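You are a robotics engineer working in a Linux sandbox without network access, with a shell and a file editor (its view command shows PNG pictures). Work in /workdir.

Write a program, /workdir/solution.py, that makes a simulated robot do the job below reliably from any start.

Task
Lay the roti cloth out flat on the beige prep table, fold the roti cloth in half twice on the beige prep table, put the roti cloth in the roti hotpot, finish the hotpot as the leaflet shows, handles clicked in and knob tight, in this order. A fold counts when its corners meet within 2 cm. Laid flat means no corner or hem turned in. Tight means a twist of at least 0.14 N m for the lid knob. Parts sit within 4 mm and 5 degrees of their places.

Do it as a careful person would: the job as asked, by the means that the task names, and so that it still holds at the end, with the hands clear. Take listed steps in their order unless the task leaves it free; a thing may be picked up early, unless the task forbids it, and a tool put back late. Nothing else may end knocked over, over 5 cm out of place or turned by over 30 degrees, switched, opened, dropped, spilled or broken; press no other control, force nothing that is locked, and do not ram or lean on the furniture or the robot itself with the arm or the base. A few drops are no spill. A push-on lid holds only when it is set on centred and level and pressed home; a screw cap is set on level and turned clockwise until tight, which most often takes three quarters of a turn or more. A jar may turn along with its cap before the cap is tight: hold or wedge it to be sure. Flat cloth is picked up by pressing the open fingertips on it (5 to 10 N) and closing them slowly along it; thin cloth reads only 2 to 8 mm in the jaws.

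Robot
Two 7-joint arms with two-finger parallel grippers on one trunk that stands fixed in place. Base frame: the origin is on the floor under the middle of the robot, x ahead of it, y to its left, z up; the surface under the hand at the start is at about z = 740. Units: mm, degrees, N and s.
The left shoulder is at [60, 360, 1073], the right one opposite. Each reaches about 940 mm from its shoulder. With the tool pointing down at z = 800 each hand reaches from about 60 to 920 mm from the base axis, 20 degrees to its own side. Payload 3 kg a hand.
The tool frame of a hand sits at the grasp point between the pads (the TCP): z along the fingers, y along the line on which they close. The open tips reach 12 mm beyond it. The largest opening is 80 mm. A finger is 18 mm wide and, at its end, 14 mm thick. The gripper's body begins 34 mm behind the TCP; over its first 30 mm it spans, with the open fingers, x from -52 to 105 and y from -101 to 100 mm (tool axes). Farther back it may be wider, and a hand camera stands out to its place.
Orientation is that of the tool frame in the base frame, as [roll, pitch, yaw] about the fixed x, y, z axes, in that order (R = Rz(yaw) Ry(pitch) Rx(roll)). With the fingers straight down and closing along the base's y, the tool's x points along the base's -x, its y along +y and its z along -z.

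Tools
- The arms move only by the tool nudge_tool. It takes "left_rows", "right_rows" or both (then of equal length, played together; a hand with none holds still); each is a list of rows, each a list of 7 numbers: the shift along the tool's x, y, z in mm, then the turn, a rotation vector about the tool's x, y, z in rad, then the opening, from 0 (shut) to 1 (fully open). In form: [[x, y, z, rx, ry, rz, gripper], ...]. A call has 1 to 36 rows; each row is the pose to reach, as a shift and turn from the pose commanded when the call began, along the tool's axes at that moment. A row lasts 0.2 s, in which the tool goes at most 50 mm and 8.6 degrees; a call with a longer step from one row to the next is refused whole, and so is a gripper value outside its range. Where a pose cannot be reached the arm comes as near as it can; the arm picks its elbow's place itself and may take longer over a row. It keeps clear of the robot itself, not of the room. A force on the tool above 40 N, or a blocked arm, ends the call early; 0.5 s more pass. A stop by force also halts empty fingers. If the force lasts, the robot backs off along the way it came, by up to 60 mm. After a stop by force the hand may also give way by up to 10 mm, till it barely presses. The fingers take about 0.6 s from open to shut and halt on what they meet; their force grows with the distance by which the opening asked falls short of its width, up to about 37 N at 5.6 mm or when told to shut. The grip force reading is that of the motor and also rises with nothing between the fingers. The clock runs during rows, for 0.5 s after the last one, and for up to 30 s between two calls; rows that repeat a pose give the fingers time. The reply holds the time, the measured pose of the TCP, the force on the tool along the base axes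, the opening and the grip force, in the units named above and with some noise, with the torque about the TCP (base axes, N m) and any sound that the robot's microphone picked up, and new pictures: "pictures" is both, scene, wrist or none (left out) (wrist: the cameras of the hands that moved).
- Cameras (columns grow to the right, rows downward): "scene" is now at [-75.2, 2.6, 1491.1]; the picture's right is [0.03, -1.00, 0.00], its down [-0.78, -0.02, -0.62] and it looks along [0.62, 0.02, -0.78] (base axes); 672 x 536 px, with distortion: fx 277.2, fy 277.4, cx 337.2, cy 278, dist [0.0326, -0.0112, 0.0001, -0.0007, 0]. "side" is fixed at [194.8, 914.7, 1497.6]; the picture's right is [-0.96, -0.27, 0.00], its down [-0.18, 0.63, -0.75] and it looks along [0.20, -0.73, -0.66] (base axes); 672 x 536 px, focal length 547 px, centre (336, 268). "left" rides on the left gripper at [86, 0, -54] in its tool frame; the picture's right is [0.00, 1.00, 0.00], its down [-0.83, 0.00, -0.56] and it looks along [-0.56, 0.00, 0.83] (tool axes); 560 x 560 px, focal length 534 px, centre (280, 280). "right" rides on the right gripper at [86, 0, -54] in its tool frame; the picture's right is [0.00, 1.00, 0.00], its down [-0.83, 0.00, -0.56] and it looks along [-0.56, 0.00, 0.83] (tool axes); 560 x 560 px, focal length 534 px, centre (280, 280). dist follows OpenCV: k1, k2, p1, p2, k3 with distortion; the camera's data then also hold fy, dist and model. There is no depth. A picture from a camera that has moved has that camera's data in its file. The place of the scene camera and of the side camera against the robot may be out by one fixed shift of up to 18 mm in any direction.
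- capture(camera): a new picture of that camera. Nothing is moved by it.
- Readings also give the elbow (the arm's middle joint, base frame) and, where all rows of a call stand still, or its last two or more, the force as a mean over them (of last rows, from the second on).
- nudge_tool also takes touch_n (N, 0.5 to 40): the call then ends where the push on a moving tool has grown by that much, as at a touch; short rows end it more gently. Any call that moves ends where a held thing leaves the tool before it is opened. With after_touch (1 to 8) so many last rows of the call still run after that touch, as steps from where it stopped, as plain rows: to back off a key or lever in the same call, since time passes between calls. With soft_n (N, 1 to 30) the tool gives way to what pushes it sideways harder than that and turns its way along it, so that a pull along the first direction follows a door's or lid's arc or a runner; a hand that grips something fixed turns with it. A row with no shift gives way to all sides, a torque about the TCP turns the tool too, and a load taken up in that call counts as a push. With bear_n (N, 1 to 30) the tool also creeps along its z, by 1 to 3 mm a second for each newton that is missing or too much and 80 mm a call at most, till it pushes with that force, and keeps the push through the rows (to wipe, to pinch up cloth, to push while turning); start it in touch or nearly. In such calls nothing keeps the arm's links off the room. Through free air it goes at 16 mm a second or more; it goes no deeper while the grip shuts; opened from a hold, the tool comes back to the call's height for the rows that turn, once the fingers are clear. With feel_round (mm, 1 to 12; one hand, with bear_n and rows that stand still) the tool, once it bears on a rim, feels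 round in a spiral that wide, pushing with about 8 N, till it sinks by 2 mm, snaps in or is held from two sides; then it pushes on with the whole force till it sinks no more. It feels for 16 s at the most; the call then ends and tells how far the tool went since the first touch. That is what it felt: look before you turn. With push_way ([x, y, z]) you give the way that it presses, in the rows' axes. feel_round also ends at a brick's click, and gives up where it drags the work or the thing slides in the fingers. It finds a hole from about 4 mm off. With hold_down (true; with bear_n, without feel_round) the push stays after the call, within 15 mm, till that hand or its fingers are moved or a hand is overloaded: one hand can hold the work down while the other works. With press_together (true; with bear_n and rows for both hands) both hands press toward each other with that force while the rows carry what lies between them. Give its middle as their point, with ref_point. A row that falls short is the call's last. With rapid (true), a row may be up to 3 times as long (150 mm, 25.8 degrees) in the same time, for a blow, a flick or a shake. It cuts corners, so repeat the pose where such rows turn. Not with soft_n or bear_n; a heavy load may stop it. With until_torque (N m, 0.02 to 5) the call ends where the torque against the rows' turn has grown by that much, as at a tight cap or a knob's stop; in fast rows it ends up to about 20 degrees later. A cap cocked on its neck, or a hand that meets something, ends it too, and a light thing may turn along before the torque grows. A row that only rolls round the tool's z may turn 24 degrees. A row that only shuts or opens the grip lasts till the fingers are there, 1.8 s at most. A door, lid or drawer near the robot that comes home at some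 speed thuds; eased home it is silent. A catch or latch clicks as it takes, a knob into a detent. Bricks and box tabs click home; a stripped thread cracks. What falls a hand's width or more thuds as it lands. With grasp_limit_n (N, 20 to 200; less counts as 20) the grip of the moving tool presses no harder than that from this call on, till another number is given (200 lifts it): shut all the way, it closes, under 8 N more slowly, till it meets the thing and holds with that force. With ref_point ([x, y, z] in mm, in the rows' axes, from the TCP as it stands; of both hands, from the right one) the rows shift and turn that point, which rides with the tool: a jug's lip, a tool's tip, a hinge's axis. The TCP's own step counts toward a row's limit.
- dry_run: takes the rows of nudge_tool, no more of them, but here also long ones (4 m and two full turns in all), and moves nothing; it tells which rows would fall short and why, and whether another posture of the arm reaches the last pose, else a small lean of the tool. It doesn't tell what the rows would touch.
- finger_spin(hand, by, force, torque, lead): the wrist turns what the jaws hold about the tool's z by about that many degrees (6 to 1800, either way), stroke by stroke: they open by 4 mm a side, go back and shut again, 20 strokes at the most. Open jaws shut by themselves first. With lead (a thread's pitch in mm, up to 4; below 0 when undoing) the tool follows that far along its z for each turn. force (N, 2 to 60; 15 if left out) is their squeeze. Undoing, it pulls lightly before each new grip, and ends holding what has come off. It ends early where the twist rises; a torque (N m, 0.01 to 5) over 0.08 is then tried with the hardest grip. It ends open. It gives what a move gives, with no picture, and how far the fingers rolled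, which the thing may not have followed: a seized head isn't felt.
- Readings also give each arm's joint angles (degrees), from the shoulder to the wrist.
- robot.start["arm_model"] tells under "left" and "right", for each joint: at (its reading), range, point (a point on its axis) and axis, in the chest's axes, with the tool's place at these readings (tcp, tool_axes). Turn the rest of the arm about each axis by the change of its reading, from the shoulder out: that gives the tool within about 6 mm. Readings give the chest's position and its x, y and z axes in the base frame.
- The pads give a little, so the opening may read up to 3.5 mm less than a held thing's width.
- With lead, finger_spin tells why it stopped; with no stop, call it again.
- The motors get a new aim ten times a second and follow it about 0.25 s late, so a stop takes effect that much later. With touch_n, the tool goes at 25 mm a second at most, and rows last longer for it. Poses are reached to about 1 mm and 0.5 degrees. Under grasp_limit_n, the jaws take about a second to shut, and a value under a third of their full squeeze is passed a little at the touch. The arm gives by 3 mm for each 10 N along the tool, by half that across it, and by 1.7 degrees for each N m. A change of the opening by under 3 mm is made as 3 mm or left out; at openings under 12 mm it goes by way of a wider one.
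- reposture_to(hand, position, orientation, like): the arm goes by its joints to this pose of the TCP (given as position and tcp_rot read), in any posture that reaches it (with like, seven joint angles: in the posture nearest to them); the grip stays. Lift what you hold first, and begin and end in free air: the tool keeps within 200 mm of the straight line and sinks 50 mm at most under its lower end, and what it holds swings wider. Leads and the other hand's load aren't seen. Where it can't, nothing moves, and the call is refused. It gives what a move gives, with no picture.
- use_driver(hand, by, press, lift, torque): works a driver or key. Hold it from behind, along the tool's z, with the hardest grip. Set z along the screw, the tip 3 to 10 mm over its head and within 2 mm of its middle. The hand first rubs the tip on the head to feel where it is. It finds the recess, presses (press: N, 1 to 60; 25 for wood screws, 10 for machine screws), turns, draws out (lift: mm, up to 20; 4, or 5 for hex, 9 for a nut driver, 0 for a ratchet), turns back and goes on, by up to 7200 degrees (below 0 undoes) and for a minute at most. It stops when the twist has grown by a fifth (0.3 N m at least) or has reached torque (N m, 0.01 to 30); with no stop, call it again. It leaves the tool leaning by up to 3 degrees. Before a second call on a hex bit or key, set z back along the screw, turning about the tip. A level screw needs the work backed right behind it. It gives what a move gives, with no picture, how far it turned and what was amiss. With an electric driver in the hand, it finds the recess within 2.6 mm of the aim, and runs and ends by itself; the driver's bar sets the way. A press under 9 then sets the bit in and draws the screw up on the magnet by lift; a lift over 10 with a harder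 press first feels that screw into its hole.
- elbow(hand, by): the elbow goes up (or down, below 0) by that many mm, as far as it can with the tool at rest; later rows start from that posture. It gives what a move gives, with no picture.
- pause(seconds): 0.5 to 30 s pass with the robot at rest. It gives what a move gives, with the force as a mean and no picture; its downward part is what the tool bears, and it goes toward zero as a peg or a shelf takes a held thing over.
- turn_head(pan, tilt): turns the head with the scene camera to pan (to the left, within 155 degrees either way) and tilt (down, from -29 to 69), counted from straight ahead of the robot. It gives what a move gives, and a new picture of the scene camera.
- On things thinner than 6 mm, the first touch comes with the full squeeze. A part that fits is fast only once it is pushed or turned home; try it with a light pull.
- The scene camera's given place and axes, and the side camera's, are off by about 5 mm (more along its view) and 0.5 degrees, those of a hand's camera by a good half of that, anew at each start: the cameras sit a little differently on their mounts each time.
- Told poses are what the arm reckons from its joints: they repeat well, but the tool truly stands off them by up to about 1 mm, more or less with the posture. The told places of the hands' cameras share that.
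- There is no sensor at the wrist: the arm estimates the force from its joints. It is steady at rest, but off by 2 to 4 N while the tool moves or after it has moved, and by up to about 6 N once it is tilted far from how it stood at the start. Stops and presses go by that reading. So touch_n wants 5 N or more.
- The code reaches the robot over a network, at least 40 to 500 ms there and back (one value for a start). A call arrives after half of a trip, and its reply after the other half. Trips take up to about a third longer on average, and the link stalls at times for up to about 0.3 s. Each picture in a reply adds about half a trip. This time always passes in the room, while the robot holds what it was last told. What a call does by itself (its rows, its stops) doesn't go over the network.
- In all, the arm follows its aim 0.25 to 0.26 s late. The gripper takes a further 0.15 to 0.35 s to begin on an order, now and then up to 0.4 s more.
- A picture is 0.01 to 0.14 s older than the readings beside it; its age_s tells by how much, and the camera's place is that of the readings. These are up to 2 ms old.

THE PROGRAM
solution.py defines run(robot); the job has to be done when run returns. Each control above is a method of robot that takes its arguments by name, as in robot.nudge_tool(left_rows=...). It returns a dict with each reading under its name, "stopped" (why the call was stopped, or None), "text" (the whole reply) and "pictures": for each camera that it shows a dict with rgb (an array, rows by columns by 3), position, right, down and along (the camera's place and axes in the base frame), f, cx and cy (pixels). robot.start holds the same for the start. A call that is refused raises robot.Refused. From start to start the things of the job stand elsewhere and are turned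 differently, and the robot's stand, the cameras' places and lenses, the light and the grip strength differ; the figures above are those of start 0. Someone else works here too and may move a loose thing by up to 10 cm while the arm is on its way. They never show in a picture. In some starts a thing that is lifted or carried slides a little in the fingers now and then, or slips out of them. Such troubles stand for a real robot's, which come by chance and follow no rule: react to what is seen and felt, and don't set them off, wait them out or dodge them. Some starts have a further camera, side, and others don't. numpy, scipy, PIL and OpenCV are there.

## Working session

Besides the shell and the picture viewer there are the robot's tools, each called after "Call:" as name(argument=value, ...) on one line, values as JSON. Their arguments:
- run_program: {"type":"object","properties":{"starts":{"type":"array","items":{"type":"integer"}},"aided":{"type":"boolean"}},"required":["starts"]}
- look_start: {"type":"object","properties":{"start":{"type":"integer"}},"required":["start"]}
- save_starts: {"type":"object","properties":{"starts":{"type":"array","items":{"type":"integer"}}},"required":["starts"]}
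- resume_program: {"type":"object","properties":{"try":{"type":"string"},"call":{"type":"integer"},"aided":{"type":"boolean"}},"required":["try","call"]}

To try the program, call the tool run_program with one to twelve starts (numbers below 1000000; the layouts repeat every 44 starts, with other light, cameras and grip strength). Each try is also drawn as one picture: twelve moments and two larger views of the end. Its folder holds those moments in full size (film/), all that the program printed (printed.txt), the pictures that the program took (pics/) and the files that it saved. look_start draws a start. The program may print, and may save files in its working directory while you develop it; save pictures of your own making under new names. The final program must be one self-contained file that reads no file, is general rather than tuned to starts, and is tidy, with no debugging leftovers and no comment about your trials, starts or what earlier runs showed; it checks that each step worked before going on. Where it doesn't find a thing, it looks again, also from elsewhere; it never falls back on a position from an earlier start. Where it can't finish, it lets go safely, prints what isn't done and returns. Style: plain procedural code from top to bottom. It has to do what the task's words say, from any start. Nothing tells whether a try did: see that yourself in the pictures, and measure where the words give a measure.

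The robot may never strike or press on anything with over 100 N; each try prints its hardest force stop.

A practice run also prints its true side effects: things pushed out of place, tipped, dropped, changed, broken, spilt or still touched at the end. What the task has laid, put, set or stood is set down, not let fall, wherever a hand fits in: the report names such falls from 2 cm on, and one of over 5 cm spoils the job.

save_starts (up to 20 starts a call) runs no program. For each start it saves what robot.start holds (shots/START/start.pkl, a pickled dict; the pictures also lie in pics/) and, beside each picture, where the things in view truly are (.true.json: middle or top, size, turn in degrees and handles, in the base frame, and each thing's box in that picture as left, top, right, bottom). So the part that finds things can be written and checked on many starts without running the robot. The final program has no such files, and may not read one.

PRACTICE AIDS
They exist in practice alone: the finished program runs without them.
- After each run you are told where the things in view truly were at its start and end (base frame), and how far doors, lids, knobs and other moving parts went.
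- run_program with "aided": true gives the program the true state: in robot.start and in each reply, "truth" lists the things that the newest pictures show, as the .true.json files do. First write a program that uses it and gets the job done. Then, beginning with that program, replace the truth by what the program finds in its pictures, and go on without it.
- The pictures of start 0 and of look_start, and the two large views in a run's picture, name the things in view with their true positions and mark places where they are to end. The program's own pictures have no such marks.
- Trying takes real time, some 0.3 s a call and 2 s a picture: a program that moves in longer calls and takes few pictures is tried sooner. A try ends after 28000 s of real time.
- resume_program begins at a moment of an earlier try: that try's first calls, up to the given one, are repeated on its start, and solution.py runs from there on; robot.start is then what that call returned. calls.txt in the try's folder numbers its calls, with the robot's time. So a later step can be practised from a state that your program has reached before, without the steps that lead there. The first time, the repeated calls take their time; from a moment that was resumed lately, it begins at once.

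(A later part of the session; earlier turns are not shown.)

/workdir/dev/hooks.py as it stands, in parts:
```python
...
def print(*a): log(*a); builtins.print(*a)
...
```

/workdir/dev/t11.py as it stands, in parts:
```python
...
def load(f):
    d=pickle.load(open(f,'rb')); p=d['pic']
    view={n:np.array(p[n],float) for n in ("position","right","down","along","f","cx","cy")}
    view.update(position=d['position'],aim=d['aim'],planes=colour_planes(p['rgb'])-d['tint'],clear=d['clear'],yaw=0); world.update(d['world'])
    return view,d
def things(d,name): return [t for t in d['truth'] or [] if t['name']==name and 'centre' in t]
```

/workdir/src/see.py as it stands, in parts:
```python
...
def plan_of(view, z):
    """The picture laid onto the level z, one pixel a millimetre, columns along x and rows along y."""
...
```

```bash
cd /workdir && cat src/cloth.py
```

```text
# ---------------------------------------------------------------- handling cloth

def view_cloth(robot, z=TABLE + 2):
    cloth = locate(robot, "left", "roti cloth", lambda view: find_cloth(view, z), world["cloth"], TABLE, within=90)
    world["cloth"] = cloth["centre"]
    return cloth


def pinch_pose(hand, place, yaw, tilts=(0, 6, -6, 12, -12, 18, 24, 30)):
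    """The least tilted pose in which the hand has room to pinch at a place, if there is one."""
    poses = (tip_pose(hand, place, 3, yaw, tilt) for tilt in tilts)
    return next((pose for pose in poses if has_room(hand, pose)), None)


def holds_cloth(hand):
    return gap_of(hand) > 0.8


def pinch(robot, poses, gap):
    """Press the open fingertips on the cloth and close them slowly along it. Tells whether all hands hold it."""
    for opening in (gap, gap + 10, gap + 20):
        if not descend(robot, poses, opening):
            return False
        gaps = np.concatenate([[opening] * 3, np.arange(opening - 5.5, 0, -5.5), [0] * 4])
        # Rows that only shut the grip would each wait for the fingers, so the hand stirs a little.
        stirs = 0.3 * (-1.0) ** np.arange(len(gaps)) * (np.diff(gaps, prepend=opening) < 0)
        play(robot, {hand: [shifted(pose_of(hand), *stir * toward(pose[3])) for stir in stirs]
                     for hand, pose in poses.items()}, gaps, bear_n=8)
        poses = {hand: pose for hand, pose in poses.items() if not holds_cloth(hand)}
        if not poses:
            return True
        rise(robot, poses, 20)
    return False


def let_cloth_go(robot, hands):
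    """Lower the hands to the table, open them and take them away."""
    for hand in hands:
        if holds_cloth(hand) and grip[hand] == 0:
            move(robot, {hand: [shifted(pose_of(hand), z=min(TABLE + 35 - pose_of(hand)[2], 0))]}, step=25)
    move(robot, {hand: [pose_of(hand)] for hand in hands}, hold=2, gap=50)
    rise(robot, hands, 60)
    park(robot, "right")


def over_cloth(robot):
    """Whether the cloth is still where the left hand has come down."""
    place = pose_of("left")[:2]
    plan = plan_of(glance(robot, "left", place), TABLE + 5)
    near = plan["seen"] & (np.hypot(plan["x"] - place[0], plan["y"] - place[1]) < 45)
    return np.mean(plan["green"][near] > 0.05) > 0.3


def slide(robot, stations, gap):
    """Press the left hand's open fingertips on the cloth and take them through these poses."""
    if descend(robot, {"left": shifted(stations[0], z=8)}, gap) and over_cloth(robot):
        move(robot, {"left": [shifted(stations[0], z=-8)]}, step=8, touch_n=6)
        stations = [shifted(pose, z=pose_of("left")[2] - stations[0][2]) for pose in stations]
        track = stations[:1] * 5
        for start, end in zip(stations, stations[1:]):
            count = int(max(np.linalg.norm(end[:2] - start[:2]) / 20, abs(end[3] - start[3]) / 7.5)) + 1
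            track += list(np.linspace(start, end, count + 1)[1:])
        play(robot, {"left": track + track[-1:]}, bear_n=8)
        world["cloth faces"] += pose_of("left")[3] - stations[0][3]
    rise(robot, ["left"], 50)


def shove(robot, at, to, turn=0.0, yaws=(-90, 90, 0, 180, -45, 45, -135, 135), gap=80):
    """Slide the cloth over the table as it lies. Tells whether the hand had room to."""
    for yaw in yaws:
        start = tip_pose("left", at, 5, yaw)
        stations = [start, shifted(start, *(to - at), yaw=turn)]
        if all(has_room("left", pose) for pose in stations):
            world["cloth"] = to + turned(world["cloth"] - at, turn)
            slide(robot, stations, gap)
            return True
    return False


def both_hands(x, y, span, height, yaw):
    return {"right": leaning("right", [x, y], height, yaw), "left": leaning("left", [x, y + span], height, -yaw)}


def carry_with_both(robot, stations, **options):
    arrived = move(robot, {hand: [station[hand] for station in stations] for hand in HANDS}, **options)
    return arrived and all(holds_cloth(hand) for hand in HANDS)


# ---------------------------------------------------------------- spreading the cloth

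def follows(first, second):
    """Whether the checks allow that one hem joins these corners, with the cloth to the left of it."""
    return first["kind"][1] == second["kind"][0] and first["kind"][0] != second["kind"][1]


def flat_corners(cloth):
    """The corners counterclockwise from the near right one, if the cloth lies flat with nothing turned in."""
    corners = [bend for bend in cloth["bends"] if bend["fit"] > 0.7]
    if len(corners) != 4 or not all(map(follows, corners, corners[1:] + corners[:1])):
        return None
    tips = np.array([corner["tip"] for corner in corners])
    if np.linalg.norm(tips - np.roll(tips, 1, axis=0), axis=1).min() < SIDE - 15 or cloth["area"] < 0.94:
        return None
    return np.roll(tips, -tips.sum(axis=1).argmin(), axis=0)


def open_place():
    """Where the spread cloth has room to turn."""
    return np.array([max(world["front"] + 200, 455), world["left edge"] - 205])


def rough_side(cloth):
    """The middle of the cloth's smooth part, and the heading from there to where most is creased or missing."""
    plan, mask, even = cloth["plan"], cloth["mask"], cloth["even"]
    points = np.dstack([plan["x"], plan["y"]])
    rough = grown(mask, -15) & (even < 0.75)
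    middle = points[np.unravel_index(cv2.GaussianBlur(even, (0, 0), 15).argmax(), even.shape)]
    if cloth["area"] > 0.6:
        middle, angle = best_square(cloth)
        rough |= ~mask & (np.abs(turned_all(points - middle, -angle)).max(axis=2) < SIDE / 2 - 2)
    offsets, ways = points[rough] - middle, np.arange(0, 360, 10)
    cosines = np.cos(np.radians(ways)[:, None] - np.arctan2(offsets[:, 1], offsets[:, 0]))
    return middle, ways[(cosines.clip(0) ** 3 @ np.linalg.norm(offsets, axis=1)).argmax()]


def choose_stroke(cloth, strokes, idle):
    """Where to press the cloth and which way to draw it out, after so many strokes of which the last few were idle."""
    middle, way = rough_side(cloth)
    points = np.column_stack([cloth["plan"]["x"][cloth["mask"]], cloth["plan"]["y"][cloth["mask"]]])
    spreads, ways = np.linalg.eigh(np.cov(points.T))
    pleated = spreads[0] < 0.8 * spreads[1]
    if strokes == 0 and cloth["area"] < 0.6 or not pleated and idle < 2:
        return middle - 30 * (cloth["area"] > 0.6) * toward(way), way
    across = heading(ways[:, 0])
    way = -90 + 50 * (idle // 2) if idle else way
    way = way + wrap(across - way, 180) if pleated and idle < 4 else way
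    depths = points @ toward(way)
    return points[depths < depths.min() + 70].mean(axis=0), way


def pressing_places(cloth, near, yaws):
    """Places, finger gaps and yaws, the best first, at which both fingertips stand on smooth cloth."""
    plan, depth = cloth["plan"], cv2.distanceTransform(cloth["mask"].astype(np.uint8), cv2.DIST_L2, 5)
    places, choices = plan["origin"] + 8 * np.argwhere(depth[::8, ::8] > 20)[:, ::-1], []
    for gap, yaw in itertools.product((80, 52, 28), yaws):
        tips = [places + side * (gap / 2 + 7) * toward(yaw + 90) for side in (-1, 1)]
        smooth, inside = (np.minimum(*(sample(image, plan, tip) for tip in tips)) for image in (cloth["even"], depth))
        merits = np.minimum(smooth, 0.85) + gap / 400 - np.linalg.norm(places - near, axis=1) / 220
        choices += [(merit, place, gap, yaw) for merit, place in zip(merits[inside > 15], places[inside > 15])]
    return [choice[1:] for choice in sorted(choices, key=lambda choice: -choice[0])]


def iron(robot, cloth, near, way):
    """Press the cloth near a place, slide what lies one way from there over the table's left edge,
    so that it falls open, and draw it back."""
    centre, place, turn = cloth["centre"], open_place(), wrap(90 - way)
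    for (pin, gap, _), yaw in itertools.product(pressing_places(cloth, near, [way]), (-90, 90)):
        start = tip_pose("left", pin, 5, yaw - turn)
        stations = [start] + [shifted(start, *(place + turned(pin - centre, angle) - pin), yaw=angle)
                              for angle in np.linspace(0, turn, int(abs(turn) / 14) + 2)]
        length = SIDE * 2 ** 0.5 - ((pin - cloth["outline"]) @ toward(way)).max()
        stations += [shifted(stations[-1], y=y - stations[-1][1]) for y in world["left edge"] - np.array([27] * 4 + [length + 25])]
        if all(has_room("left", pose) for pose in stations):
            world["cloth"] = stations[-1][:2] + [0, length - 195]
            return slide(robot, stations, gap)


def fetch_heap(robot, cloth):
    """Draw the heap by its smoothest part to where it has room."""
    place = open_place()
    return any(shove(robot, pin, place + 50 * unit(place - cloth["centre"]), yaws=(yaw, yaw - 180), gap=gap)
               for pin, gap, yaw in pressing_places(cloth, rough_side(cloth)[0], range(0, 180, 30)))


def shake_out(robot, cloth, corner):
    """Lift the cloth by a corner till it hangs open, and lay it down drawn out. The fingers close along the
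    diagonal, as a ridge that runs along it would fold the cloth."""
    out, place = corner["out"], open_place()
    poses = [pinch_pose("left", corner["tip"] - inset * toward(out), out + turn)
             for inset in (48, 65, 90) for turn in (90, -90, 60, -60, 120, -120)]
    if np.linalg.norm(cloth["centre"] - world["pot"]["centre"]) < POT_RADIUS:
        poses = [leaning("left", world["pot"]["centre"], POT_FLOOR - TABLE + 7, 0)]
    pose = next((pose for pose in poses if pose is not None), None)
    lay = [tip_pose("left", place + [0, y], height, 0) for y, height in ((160, 360), (160, 300), (80, 160), (-90, 25), (-170, 15))]
    for gap in (46, 58):
        if pose is not None and pinch(robot, {"left": pose}, gap):
            if move(robot, {"left": [shifted(pose_of("left"), z=150), lay[0]]}, step=25, hold=5) and holds_cloth("left"):
                move(robot, {"left": lay[1:]}, step=20)
                world["cloth"] = place
                break
    let_cloth_go(robot, ["left"])


def spread(robot):
    """Work on the cloth until it lies flat and square on the table, and give its corners."""
    strokes, idle, area, slack = 0, 0, 0.0, 7
    for _ in range(SPREADING_MOVES):
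        cloth = view_cloth(robot)
        corners, centre = flat_corners(cloth), cloth["centre"]
        idle = 0 if corners is not None or cloth["area"] > area + 0.15 * (1 - area) else idle + 1
        if corners is not None:
            short, long = sorted(corners[2:] - corners[:2], key=np.linalg.norm)
            if np.linalg.norm(long) - np.linalg.norm(short) < slack:
                return corners
            way, slack = 90 + wrap(heading(short) - 90, 180), slack + 1.5
            iron(robot, cloth, centre - 30 * toward(way), way)
        elif idle > (2 if cloth["area"] < 0.8 else 7) or np.linalg.norm(centre - world["pot"]["centre"]) < POT_RADIUS:
            shake_out(robot, cloth, max(cloth["bends"], key=lambda bend: bend["fit"]))
            idle, area = 0, 0.0
        elif cloth["area"] > 0.6 or np.linalg.norm(open_place() - centre) < 140 or not fetch_heap(robot, cloth):
            iron(robot, cloth, *choose_stroke(cloth, strokes, idle))
            strokes, area = strokes + 1, cloth["area"]
    raise GiveUp("the cloth won't lie flat")


# ---------------------------------------------------------------- folding the cloth

def fold_is_true(robot, columns):
    """Check a fold and iron out what it has left turned in. If that doesn't help, open the cloth by its free corner."""
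    for strokes_left in (2, 1, 0):
        cloth = view_cloth(robot, TABLE + 6)
        corners_meet = np.linalg.norm(np.subtract(*box_of(cloth)["ends"])) < columns * CHECK + 4
        if corners_meet and lies_true(cloth, columns):
            return True
        if not strokes_left or lies_true(cloth, columns) or cloth["area"] > columns / 32 + 0.06:
            break
        iron(robot, cloth, *choose_stroke(cloth, 1, 0))
    shake_out(robot, cloth, max(cloth["bends"], key=lambda bend: bend["tip"] @ toward(world["cloth faces"] - 45)))
    return False


def fold_line_grips(corners):
    right, left = corners[:2].mean(axis=0), corners[2:].mean(axis=0)
    along = heading(left - right)
    grips = {"right": pinch_pose("right", right + 20 * toward(along), along, (0, -5, -10)),
             "left": pinch_pose("left", left - 20 * toward(along), along + 180, (0,))}
    return None if any(pose is None for pose in grips.values()) else grips


def square_up(robot, corners):
    """Slide the flat cloth as little as lets both hands take it by its middle line."""
    centre, turn = corners.mean(axis=0), wrap(90 - heading(corners[2:].sum(axis=0) - corners[:2].sum(axis=0)))
    places = [np.array([world["front"] + x, world["pot"]["centre"][1] + y]) for x in range(145, 260, 12) for y in range(340, 450, 10)]
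    for to in sorted(places, key=lambda place: np.linalg.norm(place - centre)):
        moved, lead = to + turned_all(corners - centre, turn), 60 * unit(to - centre)
        if all(fold_line_grips(moved + margin) for margin in ((5, 5), (0, -8))) and shove(robot, centre + lead, to + turned(lead, turn), turn):
            return True
    return False


def fold_once(robot):
    """Lift the flat cloth by its middle line, so that its halves hang together, and lay it down as a strip."""
    for _ in range(3):
        corners = spread(robot)
        grips = fold_line_grips(corners)
        if grips or not square_up(robot, corners):
            break
    if not grips:
        return False
    span = np.linalg.norm(grips["left"][:2] - grips["right"][:2]) + 1
    x, y = max(world["front"] + 45, 400), world["pot"]["centre"][1] + 262
    hang = [both_hands(x + run, y, span, height, 90) for run, height in ((100, 150), (180, 165))]
    lay = [both_hands(x + run, y, span, height, 90) for run, height in ((180, 125), (130, 100), (40, 25), (0, 10), (0, 8))]
    laid = (pinch(robot, grips, gap=50) and max(map(gap_of, HANDS)) < 4
            and carry_with_both(robot, [{hand: shifted(pose_of(hand), z=30) for hand in HANDS}] + hang, step=25, hold=4)
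            and carry_with_both(robot, lay, step=20))
    let_cloth_go(robot, HANDS)
    world["cloth"], world["cloth faces"] = np.array([x + 50, y + span / 2]), 0.0
    return laid and fold_is_true(robot, 16)


def edge_pose(x, y, height, lean=SCOOP_LEAN):
    """The left hand's fingertips at this place, with the hand leaned out over the table's left edge."""
    return tip_pose("left", [x, y], height, 0, 0, -lean)


def push_over_edge(robot, length, faces):
    """Slide the folded cloth until it faces this way with one end over the table's left edge.
    Gives the middle of its other end and the angle by which it still lies askew."""
    wanted = world["left edge"] + OVERHANG - length
    for _ in range(6):
        box = box_of(view_cloth(robot, TABLE + 5))
        world["cloth faces"] = box["faces"]
        turn, end = wrap(faces - box["faces"] - 30) + 30, min(box["ends"], key=lambda end: end[1])
        if abs(end[1] - wanted) < 5 and abs(turn) < 3:
            return end, -turn
        if abs(turn) > 30:
            shove(robot, box["centre"], box["centre"], turn, yaws=(-135, -90, -170, 90, 45, 0))
        else:
            to = np.array([np.clip(end[0], world["front"] + 85, 540), wanted + length - 62])
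            shove(robot, end + (length - 62) * toward(90 - turn), to, turn, yaws=(-90, 90))
    return None, 0


def scoop(robot, x):
    """Close the left hand round what hangs over the table's left edge, one finger from below. Gives the thickness held."""
    def lower_tip_at(out, height, gap):
        across = toward(SCOOP_LEAN) * gap / 2
        return edge_pose(x, world["left edge"] + out - across[0], height + across[1])

    approach = [edge_pose(x, world["left edge"] + 30, 90, 20), lower_tip_at(55, -36, 80), lower_tip_at(5, -36, 80)]
    closing = [(5, -26, 80), (5, -16, 72), (5, -8, 60), (4, -3, 48), (4, 0, 36), (3, 1, 24), (3, 2, 12)] + [(3, 3, 0)] * 4
    if move(robot, {"left": approach}, gap=80):
        play(robot, {"left": [lower_tip_at(*row) for row in closing]}, [row[2] for row in closing])
    return gap_of("left")


def back_off_edge(robot):
    move(robot, {"left": [pose_of("left")]}, hold=2, gap=30)
    move(robot, {"left": [shifted(pose_of("left"), y=60), shifted(pose_of("left"), y=60, z=100)]}, step=20)


def fold_again(robot):
    """Take the strip's left end at the table's edge and lay it over onto the right end."""
    for _ in range(3):
        end, skew = push_over_edge(robot, SIDE, faces=0)
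        if end is None:
            return False
        off_middle = (SIDE / 4 - 48) * toward(skew)
        start = end + off_middle + SIDE * toward(90 + skew)
        if 1.2 < scoop(robot, start[0]) < 8:
            break
        back_off_edge(robot)
    else:
        return False
    crease = end[1] + SIDE / 2
    radius = world["left edge"] + 3 - crease
    arc = [edge_pose(np.interp(angle, [0, 180], [start[0], end[0] + off_middle[0]]), crease + radius * toward(angle)[0] + angle / 16,
                     0.8 * radius * toward(angle)[1] + angle / 15, np.interp(angle, [30, 130], [SCOOP_LEAN, -23]))
           for angle in range(15, 181, 15)]
    move(robot, {"left": arc[:-2]}, step=25)
    move(robot, {"left": arc[-2:]}, step=10)
    move(robot, {"left": [pose_of("left")]}, hold=3, gap=20)
    move(robot, {"left": [shifted(pose_of("left"), y=-35, z=8), shifted(pose_of("left"), y=-50, z=60)]}, step=15)
    world["cloth"] = end + [0, SIDE / 4]
    return fold_is_true(robot, 8)


def stow(robot):
    """Take the folded cloth by its open edges at the table's edge and lay it on the floor of the pot."""
    centre = locate_pot(robot, "left")["centre"]
    for _ in range(3):
        end, skew = push_over_edge(robot, SIDE / 2 - 4, faces=180)
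        if end is None:
            return False
        if 2.6 < scoop(robot, end[0] - 14 - SIDE / 2 * toward(skew)[1]) < 10:
            break
        back_off_edge(robot)
    else:
        return False
    x, edge = pose_of("left")[0], world["left edge"]
    move(robot, {"left": [edge_pose(x, edge - 10, 50), edge_pose(x, edge - 60, 130, 20), edge_pose(x, edge - 120, 200, 0)]}, step=20, hold=2)
    move(robot, {"left": [leaning("left", centre + [-14, -80], 215, 0)]}, step=30, hold=3)
    pot = find_pot(glance(robot, "left", centre))
    if pot is not None and np.linalg.norm(pot["centre"] - centre) > 12:
        world["pot"], centre = pot, pot["centre"]
    lay = [leaning("left", centre + [-14, y], height, 0) for y, height in ((-80, 215), (-80, 130), (-53, 108), (-1, 60), (23, 30))]
    move(robot, {"left": lay}, step=15, hold=2)
    move(robot, {"left": [pose_of("left")]}, hold=3, gap=20)
    move(robot, {"left": [shifted(pose_of("left"), y=42), shifted(pose_of("left"), y=42, z=90)]}, step=12)
    world["cloth"] = centre
    cloth = view_cloth(robot, POT_FLOOR + 7)
    return np.linalg.norm(cloth["centre"] - centre) < 50 and lies_true(cloth, 8, slack=12)


def fold_and_stow(robot):
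    for _ in range(4):
        if fold_once(robot) and fold_again(robot) and stow(robot):
            return park(robot, "left")
    raise GiveUp("the folds don't come out true")
```

```bash
cd /workdir && cat dev/b.sh dev/r.py dev/hooks.py dev/x4.py dev/t11.py dev/t27.py dev/t13.py; ls runs | tail -30; ls dev
```

```text
cd /workdir; cat src/head.py src/arm.py src/see.py src/cloth.py src/pot.py src/main.py > solution.py
if [ -n "$1" ]; then cat dev/hooks.py >> solution.py; [ -n "$2" ] && cat dev/$2.py >> solution.py; echo "def run(robot): $1" >> solution.py; fi
python3 -c "import ast;ast.parse(open('solution.py').read())"; python3 -m pyflakes solution.py 2>/dev/null | grep -v redefinition; wc -l solution.py
# usage: r.py BODY OVERRIDES run_start:view ... : builds a solution that resumes from these saved views
import sys,glob,pickle,subprocess,re
body,x=sys.argv[1],sys.argv[2]; saved={}
for spec in sys.argv[3:]:
    run,n=spec.split(':'); d=pickle.load(open(glob.glob(f'/workdir/runs/{run}/{int(n):03d}_*.pkl')[0],'rb'))
    t=[float(l.split()[1]) for l in open(f'/workdir/runs/{run}/calls.txt') if l.split()[0]==str(d['call'])][0]
    w=d['world']; w['cloth']=d['aim']
    saved[t]=(pickle.dumps(w),d['call']); print(run,'call',d['call'],'t',t)
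subprocess.run(['sh','/workdir/dev/b.sh',f"dev(robot, {body}, *SAVED[min(SAVED, key=lambda t: abs(t - robot.start['time_s']))])",x if x!='-' else ''])
open('/workdir/solution.py','a').write(f'SAVED = {saved!r}\n')


# ======== DEV HOOKS
import pickle, builtins, functools, time, traceback
_n = [0]; _depth = [0]; _R = [None]
def log(*a):
    with open('log.txt', 'a') as f: builtins.print(f"{now.get('time_s', 0):6.0f}" + ' ' * (1 + _depth[0]), *a, file=f)
def brief(v):
    if isinstance(v, (bool, np.bool_)) or v is None or isinstance(v, str): return str(v)
    if isinstance(v, (int, float, np.number)): return f'{float(v):.1f}'.rstrip('0').rstrip('.') if v else '0'
    if isinstance(v, dict): return '{' + ' '.join(f'{k}:{brief(x)}' for k, x in v.items() if k not in ('plan', 'mask', 'tinted', 'levels', 'outline', 'bends', 'even')) + '}'
    if isinstance(v, (list, tuple, np.ndarray)): return '[' + ','.join(brief(x) for x in v) + ']' if len(v) < 9 else '..'
    return '_'
def tru(name): return [t for t in now.get('truth') or [] if t['name'] == name and 'centre' in t]
def _trace(name, args=True):
    f = globals()[name]
    @functools.wraps(f)
    def g(*a, **k):
        log(name, *(brief(x) for x in a[1:] if args), f'(call {_R[0].n})'); _depth[0] += 1
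        try: r = f(*a, **k)
        finally: _depth[0] -= 1
        if r is not None: log(' ->', brief(r), 'gaps', now['left_finger_gap'], now['right_finger_gap'])
        return r
    globals()[name] = g
for _f in ('pinch', 'scoop', 'calibrate', 'take', 'press_down', 'feel_down', 'carry', 'push_over_edge'): _trace(_f)
for _f in ('shake_out', 'fold_once', 'fold_again', 'stow', 'fold_is_true', 'square_up', 'let_cloth_go', 'spread', 'fit_handles', 'fit_lid', 'fit_knob'): _trace(_f, False)
_slide = slide
def slide(robot, stations, gap):
    r = _slide(robot, stations, gap)
    log('slide', brief(stations[0][[0, 1, 3]].round()), brief(stations[-1][[0, 1, 3]].round()), 'gap', round(gap), '' if np.linalg.norm(pose_of('left')[:2] - stations[-1][:2]) < 5 else 'OFF ' + brief(pose_of('left')))
    return r
_glance = glance
def glance(robot, hand, aim):
    v = _glance(robot, hand, aim); _n[0] += 1
    pic = dict(now['pictures'][hand]); name = traceback.extract_stack()[-4].name
    pickle.dump({'pic': pic, 'truth': now.get('truth'), 'tint': world['tint'][hand].copy(), 'position': v['position'], 'clear': v['clear'], 'aim': aim, 'world': dict(world), 'call': _R[0].n},
                open(f'{_n[0]:03d}_{name}.pkl', 'wb'))
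    return v
_locate = locate
def locate(robot, hand, name, *a, **k):
    r = _locate(robot, hand, name, *a, **k)
    key = {'hotpot': 'roti hotpot', 'handle': 'hotpot handle', 'lid': 'hotpot lid', 'knob': 'lid knob'}.get(name, name); T = tru(key)
    if name == 'roti cloth':
        t = T[0] if T else None
        log(f'#{_n[0]} cloth a={r["area"]:.2f}', brief(r['centre'].round()), ' '.join(f"{'WPD'[sum(b['kind'])]}{b['fit']*100:.0f}" for b in r['bends'] if b['fit'] > .5), 'box', brief([box_of(r)[k] for k in ('length', 'width', 'faces')]),
            t and (brief(t['own_corners']), t['lies_open'], t['top_z']), f'(call {_R[0].n})')
    else:
        T = sorted(T, key=lambda t: np.linalg.norm(r['centre'] - t['centre'][:2]))
        log(f'#{_n[0]}', name, brief(r), T and ('err', brief(r['centre'] - T[0]['centre'][:2]), T[0]['yaw']))
    return r
_move = move
def move(robot, paths, *a, **k):
    r = _move(robot, paths, *a, **k)
    if not r and not now['stopped']: log('MOVE SHORT', {h: (brief(pose_of(h)), brief(p[-1]), brief(now[h + '_joint angles'])) for h, p in paths.items()})
    return r
class Spy:
    def __init__(s, robot, n): s.r = robot; s.n = n; s.start = robot.start; s.Refused = robot.Refused
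    def __getattr__(s, name):
        def call(**k):
            r = getattr(s.r, name)(**k); s.n += 1
            if name == 'reposture_to': log('reposture', k['hand'], brief(now[k['hand'] + '_joint angles']), brief(r[k['hand'] + '_joint angles']))
            odd = [l[:170] for l in r['text'].split('\n') if l.startswith(('heard', 'stopped')) and 'as much as was asked' not in l or 'left the' in l]
            if odd: log('!!', *odd, f'(call {s.n})')
            return r
        return call
def print(*a): log(*a); builtins.print(*a)
_run = run
def dev(robot, body=None, saved=None, n=0):
    robot = _R[0] = Spy(robot, n)
    try:
        if body is None: return _run(robot)
        now.update(robot.start); grip.update({h: 0 if gap_of(h) < 12 else min(gap_of(h), 80) for h in HANDS})
        if saved: world.update(pickle.loads(saved))
        body(robot)
    except GiveUp as e: print('GiveUp', e)
    except Exception: log(traceback.format_exc()); raise
    finally: log('END cpu', round(time.process_time()), brief(world.get('camera error')))
def state(robot):
    now.update(robot.capture(camera='scene'))
    return [(n[-3:], brief(t['centre']), t['yaw'], t['tilt']) for n in ('lid knob', 'hotpot lid', 'roti hotpot') for t in tru(n)]
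_felt = felt_twist
def felt_twist(robot):
    r = _felt(robot); log('felt', round(r, 3), 'z', brief(pose_of('right')[2]), 'yaw', round(pose_of('right')[3]), *(state(robot) if now.get('truth') else ())); return r
def full(robot): pass
def assembly(robot):
    now.update(robot.capture(camera='scene')); t = tru('roti hotpot')[0]; world['pot'] = {'centre': np.array(t['centre'][:2]), 'sockets': t['yaw'] + 90}
    world['level in pot'] = 752.0
    park(robot, 'left'); fit_handles(robot); fit_lid(robot); fit_knob(robot); park(robot, 'right'); log('finished')
import sys; sys.path.insert(0,'/workdir/dev')
import pickle,glob,re
src=''.join(open(f'/workdir/src/{n}.py').read() for n in ('head','arm','see','cloth','pot')); exec(src)
def load(f):
    d=pickle.load(open(f,'rb')); p=d['pic']
    view={n:np.array(p[n],float) for n in ("position","right","down","along","f","cx","cy")}
    view.update(position=d['position'],aim=d['aim'],planes=colour_planes(p['rgb'])-d['tint'],clear=d['clear'],yaw=0); world.update(d['world'])
    return view,d
def things(d,name): return [t for t in d['truth'] or [] if t['name']==name and 'centre' in t]
exec(open('/workdir/dev/t11.py').read())
ims=[]
for spec in sys.argv[3:]:
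    run,ns=spec.split(':')
    for n in ns.split(','):
        v,d=load(glob.glob(f'/workdir/runs/{run}/{int(n):03d}_*.pkl')[0]); rgb=d['pic']['rgb']; T=things(d,sys.argv[1]); h=int(sys.argv[2])
        T=sorted(T,key=lambda t:np.linalg.norm(t['centre'][:2]-np.array(d['aim'])))
        if not T: continue
        t=T[0]; r=np.array(t['centre'])-v['position']; c=int(v['cx']+v['f']*(r@v['right'])/(r@v['along'])); ro=int(v['cy']+v['f']*(r@v['down'])/(r@v['along']))
        im=cv2.getRectSubPix(np.ascontiguousarray(rgb),(2*h,2*h),(c,ro)); im=cv2.resize(im,(320,320),interpolation=cv2.INTER_CUBIC)[...,::-1].copy()
        cv2.putText(im,f"{n} {t['centre'][2]} tilt {t.get('tilt')} yaw {t['yaw']}",(2,14),0,.5,(0,255,255),1); ims.append(im); print(n,t)
while len(ims)%5: ims.append(np.zeros_like(ims[0]))
cv2.imwrite('/workdir/dev/v.png',np.vstack([np.hstack(ims[i:i+5]) for i in range(0,len(ims),5)]))
exec(open('/workdir/dev/t11.py').read())
import time
E={'h':[],'k':[],'l':[]}
for f in sorted(glob.glob(sys.argv[1])):
    v,d=load(f); world['pot'].setdefault('sockets',0)
    if not d['truth'] or '001_' in f: continue
    pots=things(d,'roti hotpot')
    if pots: world['pot']={'centre':np.array(pots[0]['centre'][:2]),'sockets':pots[0]['yaw']+90}
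    for key,name,fn in (('h','hotpot handle',find_handle),('k','lid knob',find_knob),('l','hotpot lid',find_lid)):
        T=[t for t in things(d,name) if t['tilt']<10 and (key!='h' or t['foot_top_z'][1]<835)]
        near=[t for t in T if np.linalg.norm(t['centre'][:2]-v['aim'])<130]
        r=fn(v); tag=f.split('/')[1]+':'+f.split('/')[2][:3]
        if r is None:
            if near: print('MISS',key,tag,[(round(np.linalg.norm(t['centre'][:2]-v['aim'])),t['foot_top_z'][1]) for t in near])
            continue
        t=min(things(d,name),key=lambda t:np.linalg.norm(t['centre'][:2]-r['centre']),default=None)
        if t is None or np.linalg.norm(t['centre'][:2]-r['centre'])>12: print('FALSE',key,tag,r['centre'].round(), t and t['centre']); continue
        if np.linalg.norm(r['centre']-v['aim'])<14 and np.any(d['world']['camera error']['right']):
            e=[*(r['centre']-t['centre'][:2]),r['top']-t['foot_top_z'][1],wrap(r.get('heading',t['yaw'])-t['yaw'],180) if key=='h' else 0]
            if np.abs(e[:2]).max()>1.8 or abs(e[2])>4: print('big',key,tag,np.round(e,1))
            if t['tilt']<3: E[key].append(e)
            else: print('tilted',key,tag,t['tilt'],np.round(e,1))
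for k,e in E.items():
    if e: e=np.array(e); print(k,len(e),'mean',e.mean(0).round(2),'sd',e.std(0).round(2),'max',np.abs(e).max(0).round(1))
079_start14
079_start15
079_start18
079_start20
079_start21
079_start23
079_start25
079_start26
080_start20
081_start20
082_start20
083_start20
084_start20
085_start20
086_start23
087_start23
088_start10
089_start0
089_start18
089_start27
089_start28
089_start30
089_start31
089_start32
089_start33
089_start34
089_start35
090_start16
090_start20
090_start32
a1.py
a2.py
a3.py
area.py
b.sh
c.py
crop.py
dbg.py
e1.py
e10.py
e11.py
e12.py
e13.py
e14.py
e15.py
e16.py
e17.py
e18.py
e19.py
e2.py
e20.py
e21.py
e22.py
e23.py
e24.py
e25.py
e26.py
e27.py
e28.py
e29.py
e3.py
e30.py
e31.py
e32.py
e33.py
e34.py
e35.py
e4.py
e5.py
e6.py
e7.py
e8.py
e9.py
ed.py
hooks.py
lib0.py
lib1.py
logs.sh
m0.png
m12.png
m24.png
m36.png
mk.sh
mont.py
p1.py
r.py
seq.py
show.sh
summ.py
summ2.py
t1.py
t10.py
t11.py
t12.py
t13.py
t14.py
t15.py
t16.py
t17.py
t18.py
t19.py
t2.py
t20.py
t21.py
t22.py
t23.py
t24.py
t25.py
t26.py
t27.py
t28.py
t29.py
t3.py
t4.py
t5.py
t6.py
t7.py
t8.py
t9.py
tri.py
ts.py
v.png
v2.png
vis.py
x1.py
x2.py
x3.py
x4.py
x5.py
x6.py
x7.py
x8.py
x9.py
```

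```bash
cd /workdir && ls runs/090_start16/*.pkl | tail -30 | xargs -n1 basename | tr '\n' ' '; grep -n "" runs/090_start16/log.txt | tail -22 | cut -c1-200; python3 dev/t27.py 'hotpot lid' 270 090_start16:19,20,21,22 078_start8:46 | cut -c1-400
```

```text
001_check_right_camera.pkl 002_locate.pkl 003_locate.pkl 004_g.pkl 005_g.pkl 006_locate.pkl 007_locate.pkl 008_locate.pkl 009_locate.pkl 010_locate.pkl 011_locate.pkl 012_locate.pkl 013_locate.pkl 014_locate.pkl 015_locate.pkl 016_locate.pkl 017_locate.pkl 018_locate.pkl 019_locate.pkl 020_locate.pkl 021_locate.pkl 022_locate.pkl 023_locate.pkl 024_locate.pkl 025_locate.pkl 026_locate.pkl 027_locate.pkl 028_locate.pkl 029_locate.pkl 35:    90   take lid [622.1,-580.2] (call 45)
36:    96    #14 lid {centre:[624.3,-593.3] top:776.3} ('err', '[-0.7,0.7]', -160.0)
37:   101    feel_down [624.3,-593.3,779.3,22.5,0,0] (call 50)
38:   103     -> 778.5 gaps 80.2 25.5
39:   104    -> [624.6,-593.4,778.6,22.6,-0.1,-0] gaps 80.2 4.9
40:   104   carry lid [597.5,5.3,842,79.2,0,0] (call 52)
41:   104    !! stopped in row 5 (right hand): the held thing left the tool; the commanded pose is now the measured one (call 53)
42:   106    -> False gaps 80.2 0.0
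43:   115   #15 hotpot {centre:[597.6,4.9] sockets:55.8 radius:127.5} ('err', '[-0.4,-0.1]', 145.0)
44:   115   take lid [624.1,-593.4] (call 57)
45:   119    #16 lid {centre:[622.4,-589.4] top:776} ('err', '[-0.6,-0.4]', -160.0)
46:   125    feel_down [622.4,-589.4,779,22.8,0,0] (call 60)
47:   126     -> 779.1 gaps 80.2 24.7
48:   128    -> [622.4,-589.3,779.2,23,0.2,-0.1] gaps 80.2 4.9
49:   128   carry lid [597.6,4.9,842,79.2,0,0] (call 62)
50:   130    !! stopped in row 23 (right hand): the held thing left the tool; the commanded pose is now the measured one (call 64)
51:   135    -> False gaps 80.2 0.0
52:   144   reposture right [-56.3,17.1,91,128.5,-48.8,23.4,-139.3] [22.8,-1,11.2,132,-10,15.2,-166.6]
53:   147   #17 hotpot {centre:[596.9,5.1] sockets:96.2 radius:127.5} ('err', '[-1.1,0.1]', 145.0)
54:   147   take lid [598.4,-26.4] (call 69)
55:   182  GiveUp the lid is not to be seen
56:   182  END cpu 14 {left:[0,0,0] right:[2.2,2.8,4.5]}
19 {'name': 'hotpot lid', 'centre': [586.0, -34.0, 836.0], 'size': [264.0, 264.0, 36.0], 'yaw': -116.0, 'tilt': 18, 'foot_top_z': [774.0, 899.0]}
20 {'name': 'hotpot lid', 'centre': [586.0, -34.0, 836.0], 'size': [264.0, 264.0, 36.0], 'yaw': -116.0, 'tilt': 18, 'foot_top_z': [774.0, 899.0]}
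21 {'name': 'hotpot lid', 'centre': [586.0, -34.0, 836.0], 'size': [264.0, 264.0, 36.0], 'yaw': -116.0, 'tilt': 18, 'foot_top_z': [774.0, 899.0]}
22 {'name': 'hotpot lid', 'centre': [586.0, -34.0, 836.0], 'size': [264.0, 264.0, 36.0], 'yaw': -116.0, 'tilt': 18, 'foot_top_z': [774.0, 899.0]}
46 {'name': 'hotpot lid', 'centre': [512.0, -171.0, 811.0], 'size': [264.0, 264.0, 36.0], 'yaw': -157.0, 'tilt': 19, 'foot_top_z': [748.0, 873.0]}
```

View /workdir/dev/v.png

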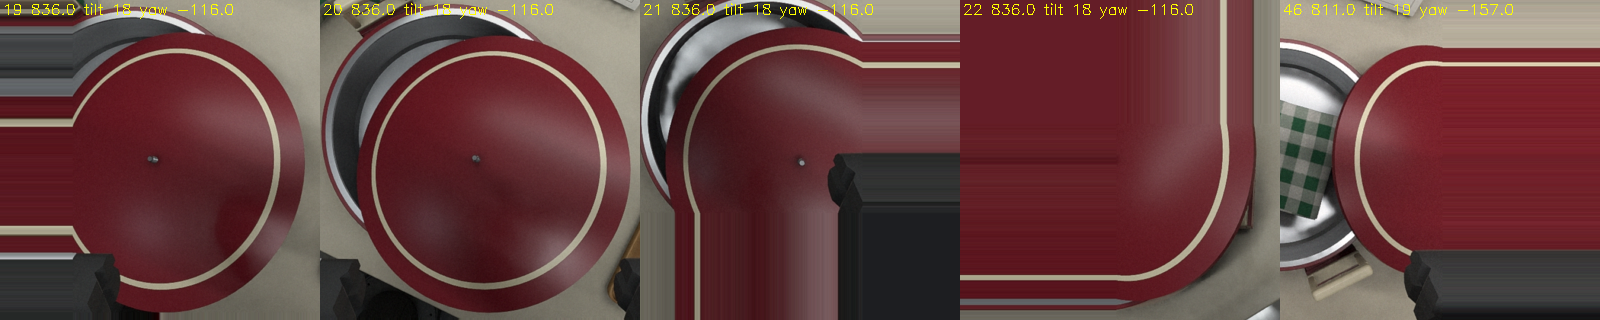

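```bash
cd /workdir && python3 dev/t27.py 'lid knob' 60 089_start35:46,47,48,58,64 | cut -c1-200; cp dev/v.png dev/v2.png; cat > dev/t30.py <<'E'
exec(open('/workdir/dev/t11.py').read())
# all views in which a part lies fallen; and jumps of things
import collections
for run in sorted(glob.glob('/workdir/runs/0[5-9]*')):
    last={}; seen=collections.defaultdict(list)
    for f in sorted(glob.glob(run+'/*.pkl')):
        try: d=pickle.load(open(f,'rb'))
        except Exception: continue
        if not isinstance(d,dict) or not d.get('truth'): continue
        for t in d['truth']:
            if 'centre' not in t: continue
            if t['name'] in ('lid knob','hotpot handle','hotpot lid') and t.get('tilt',0)>4: seen[(t['name'],t['tilt'],t['centre'][2])].append(f.split('/')[-1][:3])
            if t['name'] not in ('roti cloth','hotpot handle','lid knob','hotpot lid'):
                c=np.array(t['centre'][:2])
                if t['name'] in last and np.linalg.norm(c-last[t['name']])>8: print(run[-14:],'jump',t['name'],(c-last[t['name']]).round(),f.split('/')[-1][:3])
                last[t['name']]=c
    for k,v in seen.items(): print(run[-14:],k,','.join(v[:8]))
E
python3 dev/t30.py
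```

```text
46 {'name': 'lid knob', 'centre': [391.0, -291.0, 754.0], 'size': [36.0, 36.0, 29.0], 'yaw': -142.0, 'tilt': 180, 'foot_top_z': [740.0, 769.0]}
47 {'name': 'lid knob', 'centre': [391.0, -291.0, 754.0], 'size': [36.0, 36.0, 29.0], 'yaw': -142.0, 'tilt': 180, 'foot_top_z': [740.0, 769.0]}
48 {'name': 'lid knob', 'centre': [391.0, -291.0, 754.0], 'size': [36.0, 36.0, 29.0], 'yaw': -142.0, 'tilt': 180, 'foot_top_z': [740.0, 769.0]}
58 {'name': 'lid knob', 'centre': [535.0, -349.0, 768.0], 'size': [36.0, 36.0, 29.0], 'yaw': 171.0, 'tilt': 115, 'foot_top_z': [742.0, 794.0]}
64 {'name': 'lid knob', 'centre': [504.0, -411.0, 762.0], 'size': [36.0, 36.0, 29.0], 'yaw': -118.0, 'tilt': 90, 'foot_top_z': [739.0, 784.0]}
ns/068_start44 ('hotpot handle', 180, 775.0) 009,010,011,012,013,014,015,016
ns/068_start45 ('hotpot handle', 13, 780.0) 009,010,011,012,013,014,015,016
ns/068_start45 ('lid knob', 180, 758.0) 018,019,020,021,022,023,024,025
ns/068_start46 ('hotpot handle', 167, 782.0) 014,015,016,017,018,019,020,021
ns/068_start46 ('hotpot lid', 21, 797.0) 024,025,026
ns/068_start46 ('hotpot handle', 91, 757.0) 024,025,026
ns/068_start47 ('hotpot handle', 91, 759.0) 009,010,011,012,013,014,015,016
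ns/068_start47 ('hotpot handle', 91, 7.0) 014,015,016,017,018,019,020,021
ns/068_start47 ('hotpot lid', 8, 774.0) 023,024,025
ns/068_start49 ('hotpot handle', 91, 759.0) 009,010,011,012,013,014,015,016
ns/068_start49 ('hotpot handle', 111, 768.0) 014,015,016,017,018,019,020,021
ns/068_start50 ('hotpot handle', 91, 759.0) 009,010,011,012,013,014,015,016
ns/068_start51 ('hotpot handle', 23, 770.0) 009,010,011,012,013,014,015,016
ns/068_start51 ('hotpot handle', 23, 782.0) 014,015,016,017,018,019,020,021
ns/068_start51 ('lid knob', 70, 757.0) 018,019,020,021,022,023,024,025
ns/068_start51 ('hotpot handle', 91, 7.0) 023,024,025
ns/068_start51 ('hotpot handle', 91, 747.0) 023,024,025
ns/068_start53 ('hotpot handle', 91, 747.0) 010,011,012,013,014,015,016,017
ns/068_start53 ('hotpot handle', 91, 759.0) 015,016,017,018,019,020,021,022
ns/068_start53 ('lid knob', 180, 754.0) 019,020,021,022,023,024,025,026
ns/069_start50 jump roti hotpot [-30.  -7.] 018
uns/078_start8 jump handle tray [  0. -10.] 046
uns/078_start8 ('hotpot lid', 19, 811.0) 046,047,048,049,050
uns/078_start8 ('hotpot lid', 19, 810.0) 051
ns/089_start35 jump roti hotpot [ 5. -8.] 049
ns/089_start35 ('lid knob', 180, 754.0) 046,047,048
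ns/089_start35 ('lid knob', 152, 849.0) 049,050,051
ns/089_start35 ('lid knob', 115, 768.0) 052,053,054,055,056,057,058
ns/089_start35 ('lid knob', 90, 762.0) 059,060,061,062,063,064
ns/089_start35 ('lid knob', 90, 761.0) 065,066,067
ns/090_start16 jump roti hotpot [-20. -17.] 009
ns/090_start16 ('hotpot lid', 18, 836.0) 017,018,019,020,021,022,023,024
ns/090_start32 jump roti hotpot [-30. -13.] 012
ns/090_start32 ('hotpot handle', 82, 768.0) 009,010,011
ns/090_start32 ('hotpot handle', 88, 766.0) 012,013,014,015,016,017,018,019
```

View /workdir/dev/v2.png

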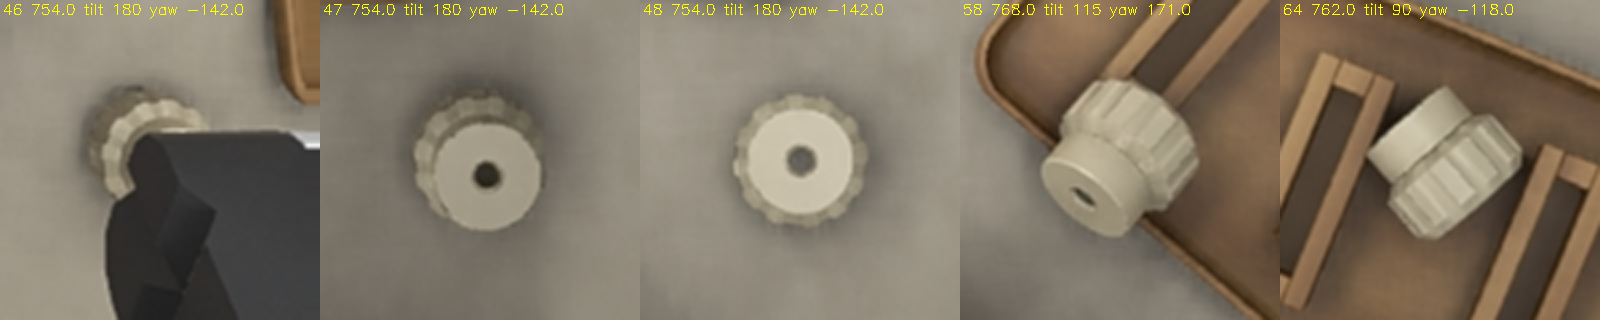

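```bash
cd /workdir && cat > dev/t31.py <<'E'
exec(open('/workdir/dev/t11.py').read())
# best view of each fallen part, as a plan
name=sys.argv[1]; best={}
for f in sorted(sum((glob.glob(f'/workdir/runs/{p}/*.pkl') for p in sys.argv[2:]),[])):
    d=pickle.load(open(f,'rb'))
    for t in things(d,name):
        if t['tilt']>6 and t['centre'][2]>700:
            off=np.linalg.norm(np.array(t['centre'][:2])-d['aim']); k=(f.split('/')[3],t['tilt'],tuple(t['centre']))
            if off<best.get(k,(150,))[0]: best[k]=(off,f,t)
ims=[]
for k,(off,f,t) in best.items():
    v,d=load(f); v['planes']=d['pic']['rgb'].astype(np.float32); p=plan_of(v,t['centre'][2]); im=np.dstack([p['light'],p['blue'],p['green']]).clip(0,255).astype(np.uint8)
    im=cv2.getRectSubPix(im,(106,106),tuple(map(float,np.array(t['centre'][:2])-p['origin']))); im=cv2.resize(im,(318,318),interpolation=cv2.INTER_CUBIC)
    cv2.putText(im,f"{k[0][:3]}_{k[0][9:]} {f.split('/')[-1][:3]} z{t['centre'][2]:.0f} t{t['tilt']} off{off:.0f}",(2,14),0,.5,(0,255,255),1); ims.append(im)
while len(ims)%5: ims.append(np.zeros_like(ims[0]))
cv2.imwrite('/workdir/dev/v.png',np.vstack([np.hstack(ims[i:i+5]) for i in range(0,len(ims),5)]))
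E
python3 dev/t31.py 'hotpot handle' '068_*' 090_start32; head -30 runs/068_start47/log.txt | cut -c1-160
```

```text
    11  #2 handle tray {centre:[568.1,-297.6]} ('err', '[1.1,0.4]', -99.0)
    13  #3 lid knob {centre:[509.4,-288.1] size:[29.4,28.5] heading:86.5} ('err', '[1.4,-0.1]', -99.0)
    13  calibrate right _ [509.4,-288.1] 773 (call 8)
    25   -> [508.1,-287.8] gaps 80.0 80.0
    30  #6 hotpot {centre:[610.6,-31] sockets:169.8 radius:125.7} ('err', '[-0.4,0]', -100.0)
    30  take handle _ [588.1,-297.6] 809 802 40 11.5 _ (call 14)
    35   #8 handle {centre:[618.7,-306.1] size:[65.6,11.9] heading:80.5} ('err', '[-0.3,-0.1]', -99.0)
    43   -> [618.7,-306.1] gaps 80.0 11.3
    55  DROP hotpot handle step 45 frac 0.65 view 10 [579,-29,759] from pot 32 tilt 91 yaw -8.0 [751.0, 766.0]
    60  take handle _ [588.1,-297.6] 809 802 40 11.5 _ (call 30)
    65   #13 handle {centre:[555.7,-295.7] size:[65.6,11.3] heading:80.5} ('err', '[-0.3,0.3]', -99.0)
    72   -> [555.7,-295.7] gaps 80.0 11.3
    77  !! heard: thud (call 40)
    84  DROP hotpot handle step 25 frac 0.57 view 15 [579,-29,759] from pot 32 tilt 91 yaw -8.0 [751.0, 766.0]
    88  take lid knob _ [508.1,-287.8] 773 768 60 35 _ (call 46)
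    92   #17 lid knob {centre:[508.1,-287.6] size:[30,29.4] heading:96.9} ('err', '[0.1,0.4]', -99.0)
   102   -> [508.1,-287.6] gaps 80.0 34.4
   103  !! heard: thud (call 53)
   114  DROP lid knob step 30 frac 0.30 view 19 [551,-181,754] from pot 161 tilt 0 yaw -100.0 [740.0, 769.0]
   118  take lid _ [598.1,-577.6] 776 779 25 5.3 _ (call 60)
   124   #22 lid {centre:[684.1,-646.6] radius:106.8} ('err', '[-0.9,0.4]', -152.0)
   133   -> [684.1,-646.6] gaps 80.0 5.0
   136  !! heard: thud (call 69)
   148  reposture right [63.3,-15,-57.3,139.3,-56.4,24.5,-118.7] [28.7,-9.3,-23.6,141.5,-42.2,17.8,-127.9]
   150  DROP hotpot lid step 25 frac 0.48 view 24 [666,-319,774] from pot 293 tilt 8 yaw -152.0 [730.0, 817.0]
   154  END cpu 5 {left:[0,0,0] right:[-0.9,-1.2,-4.7]}
```

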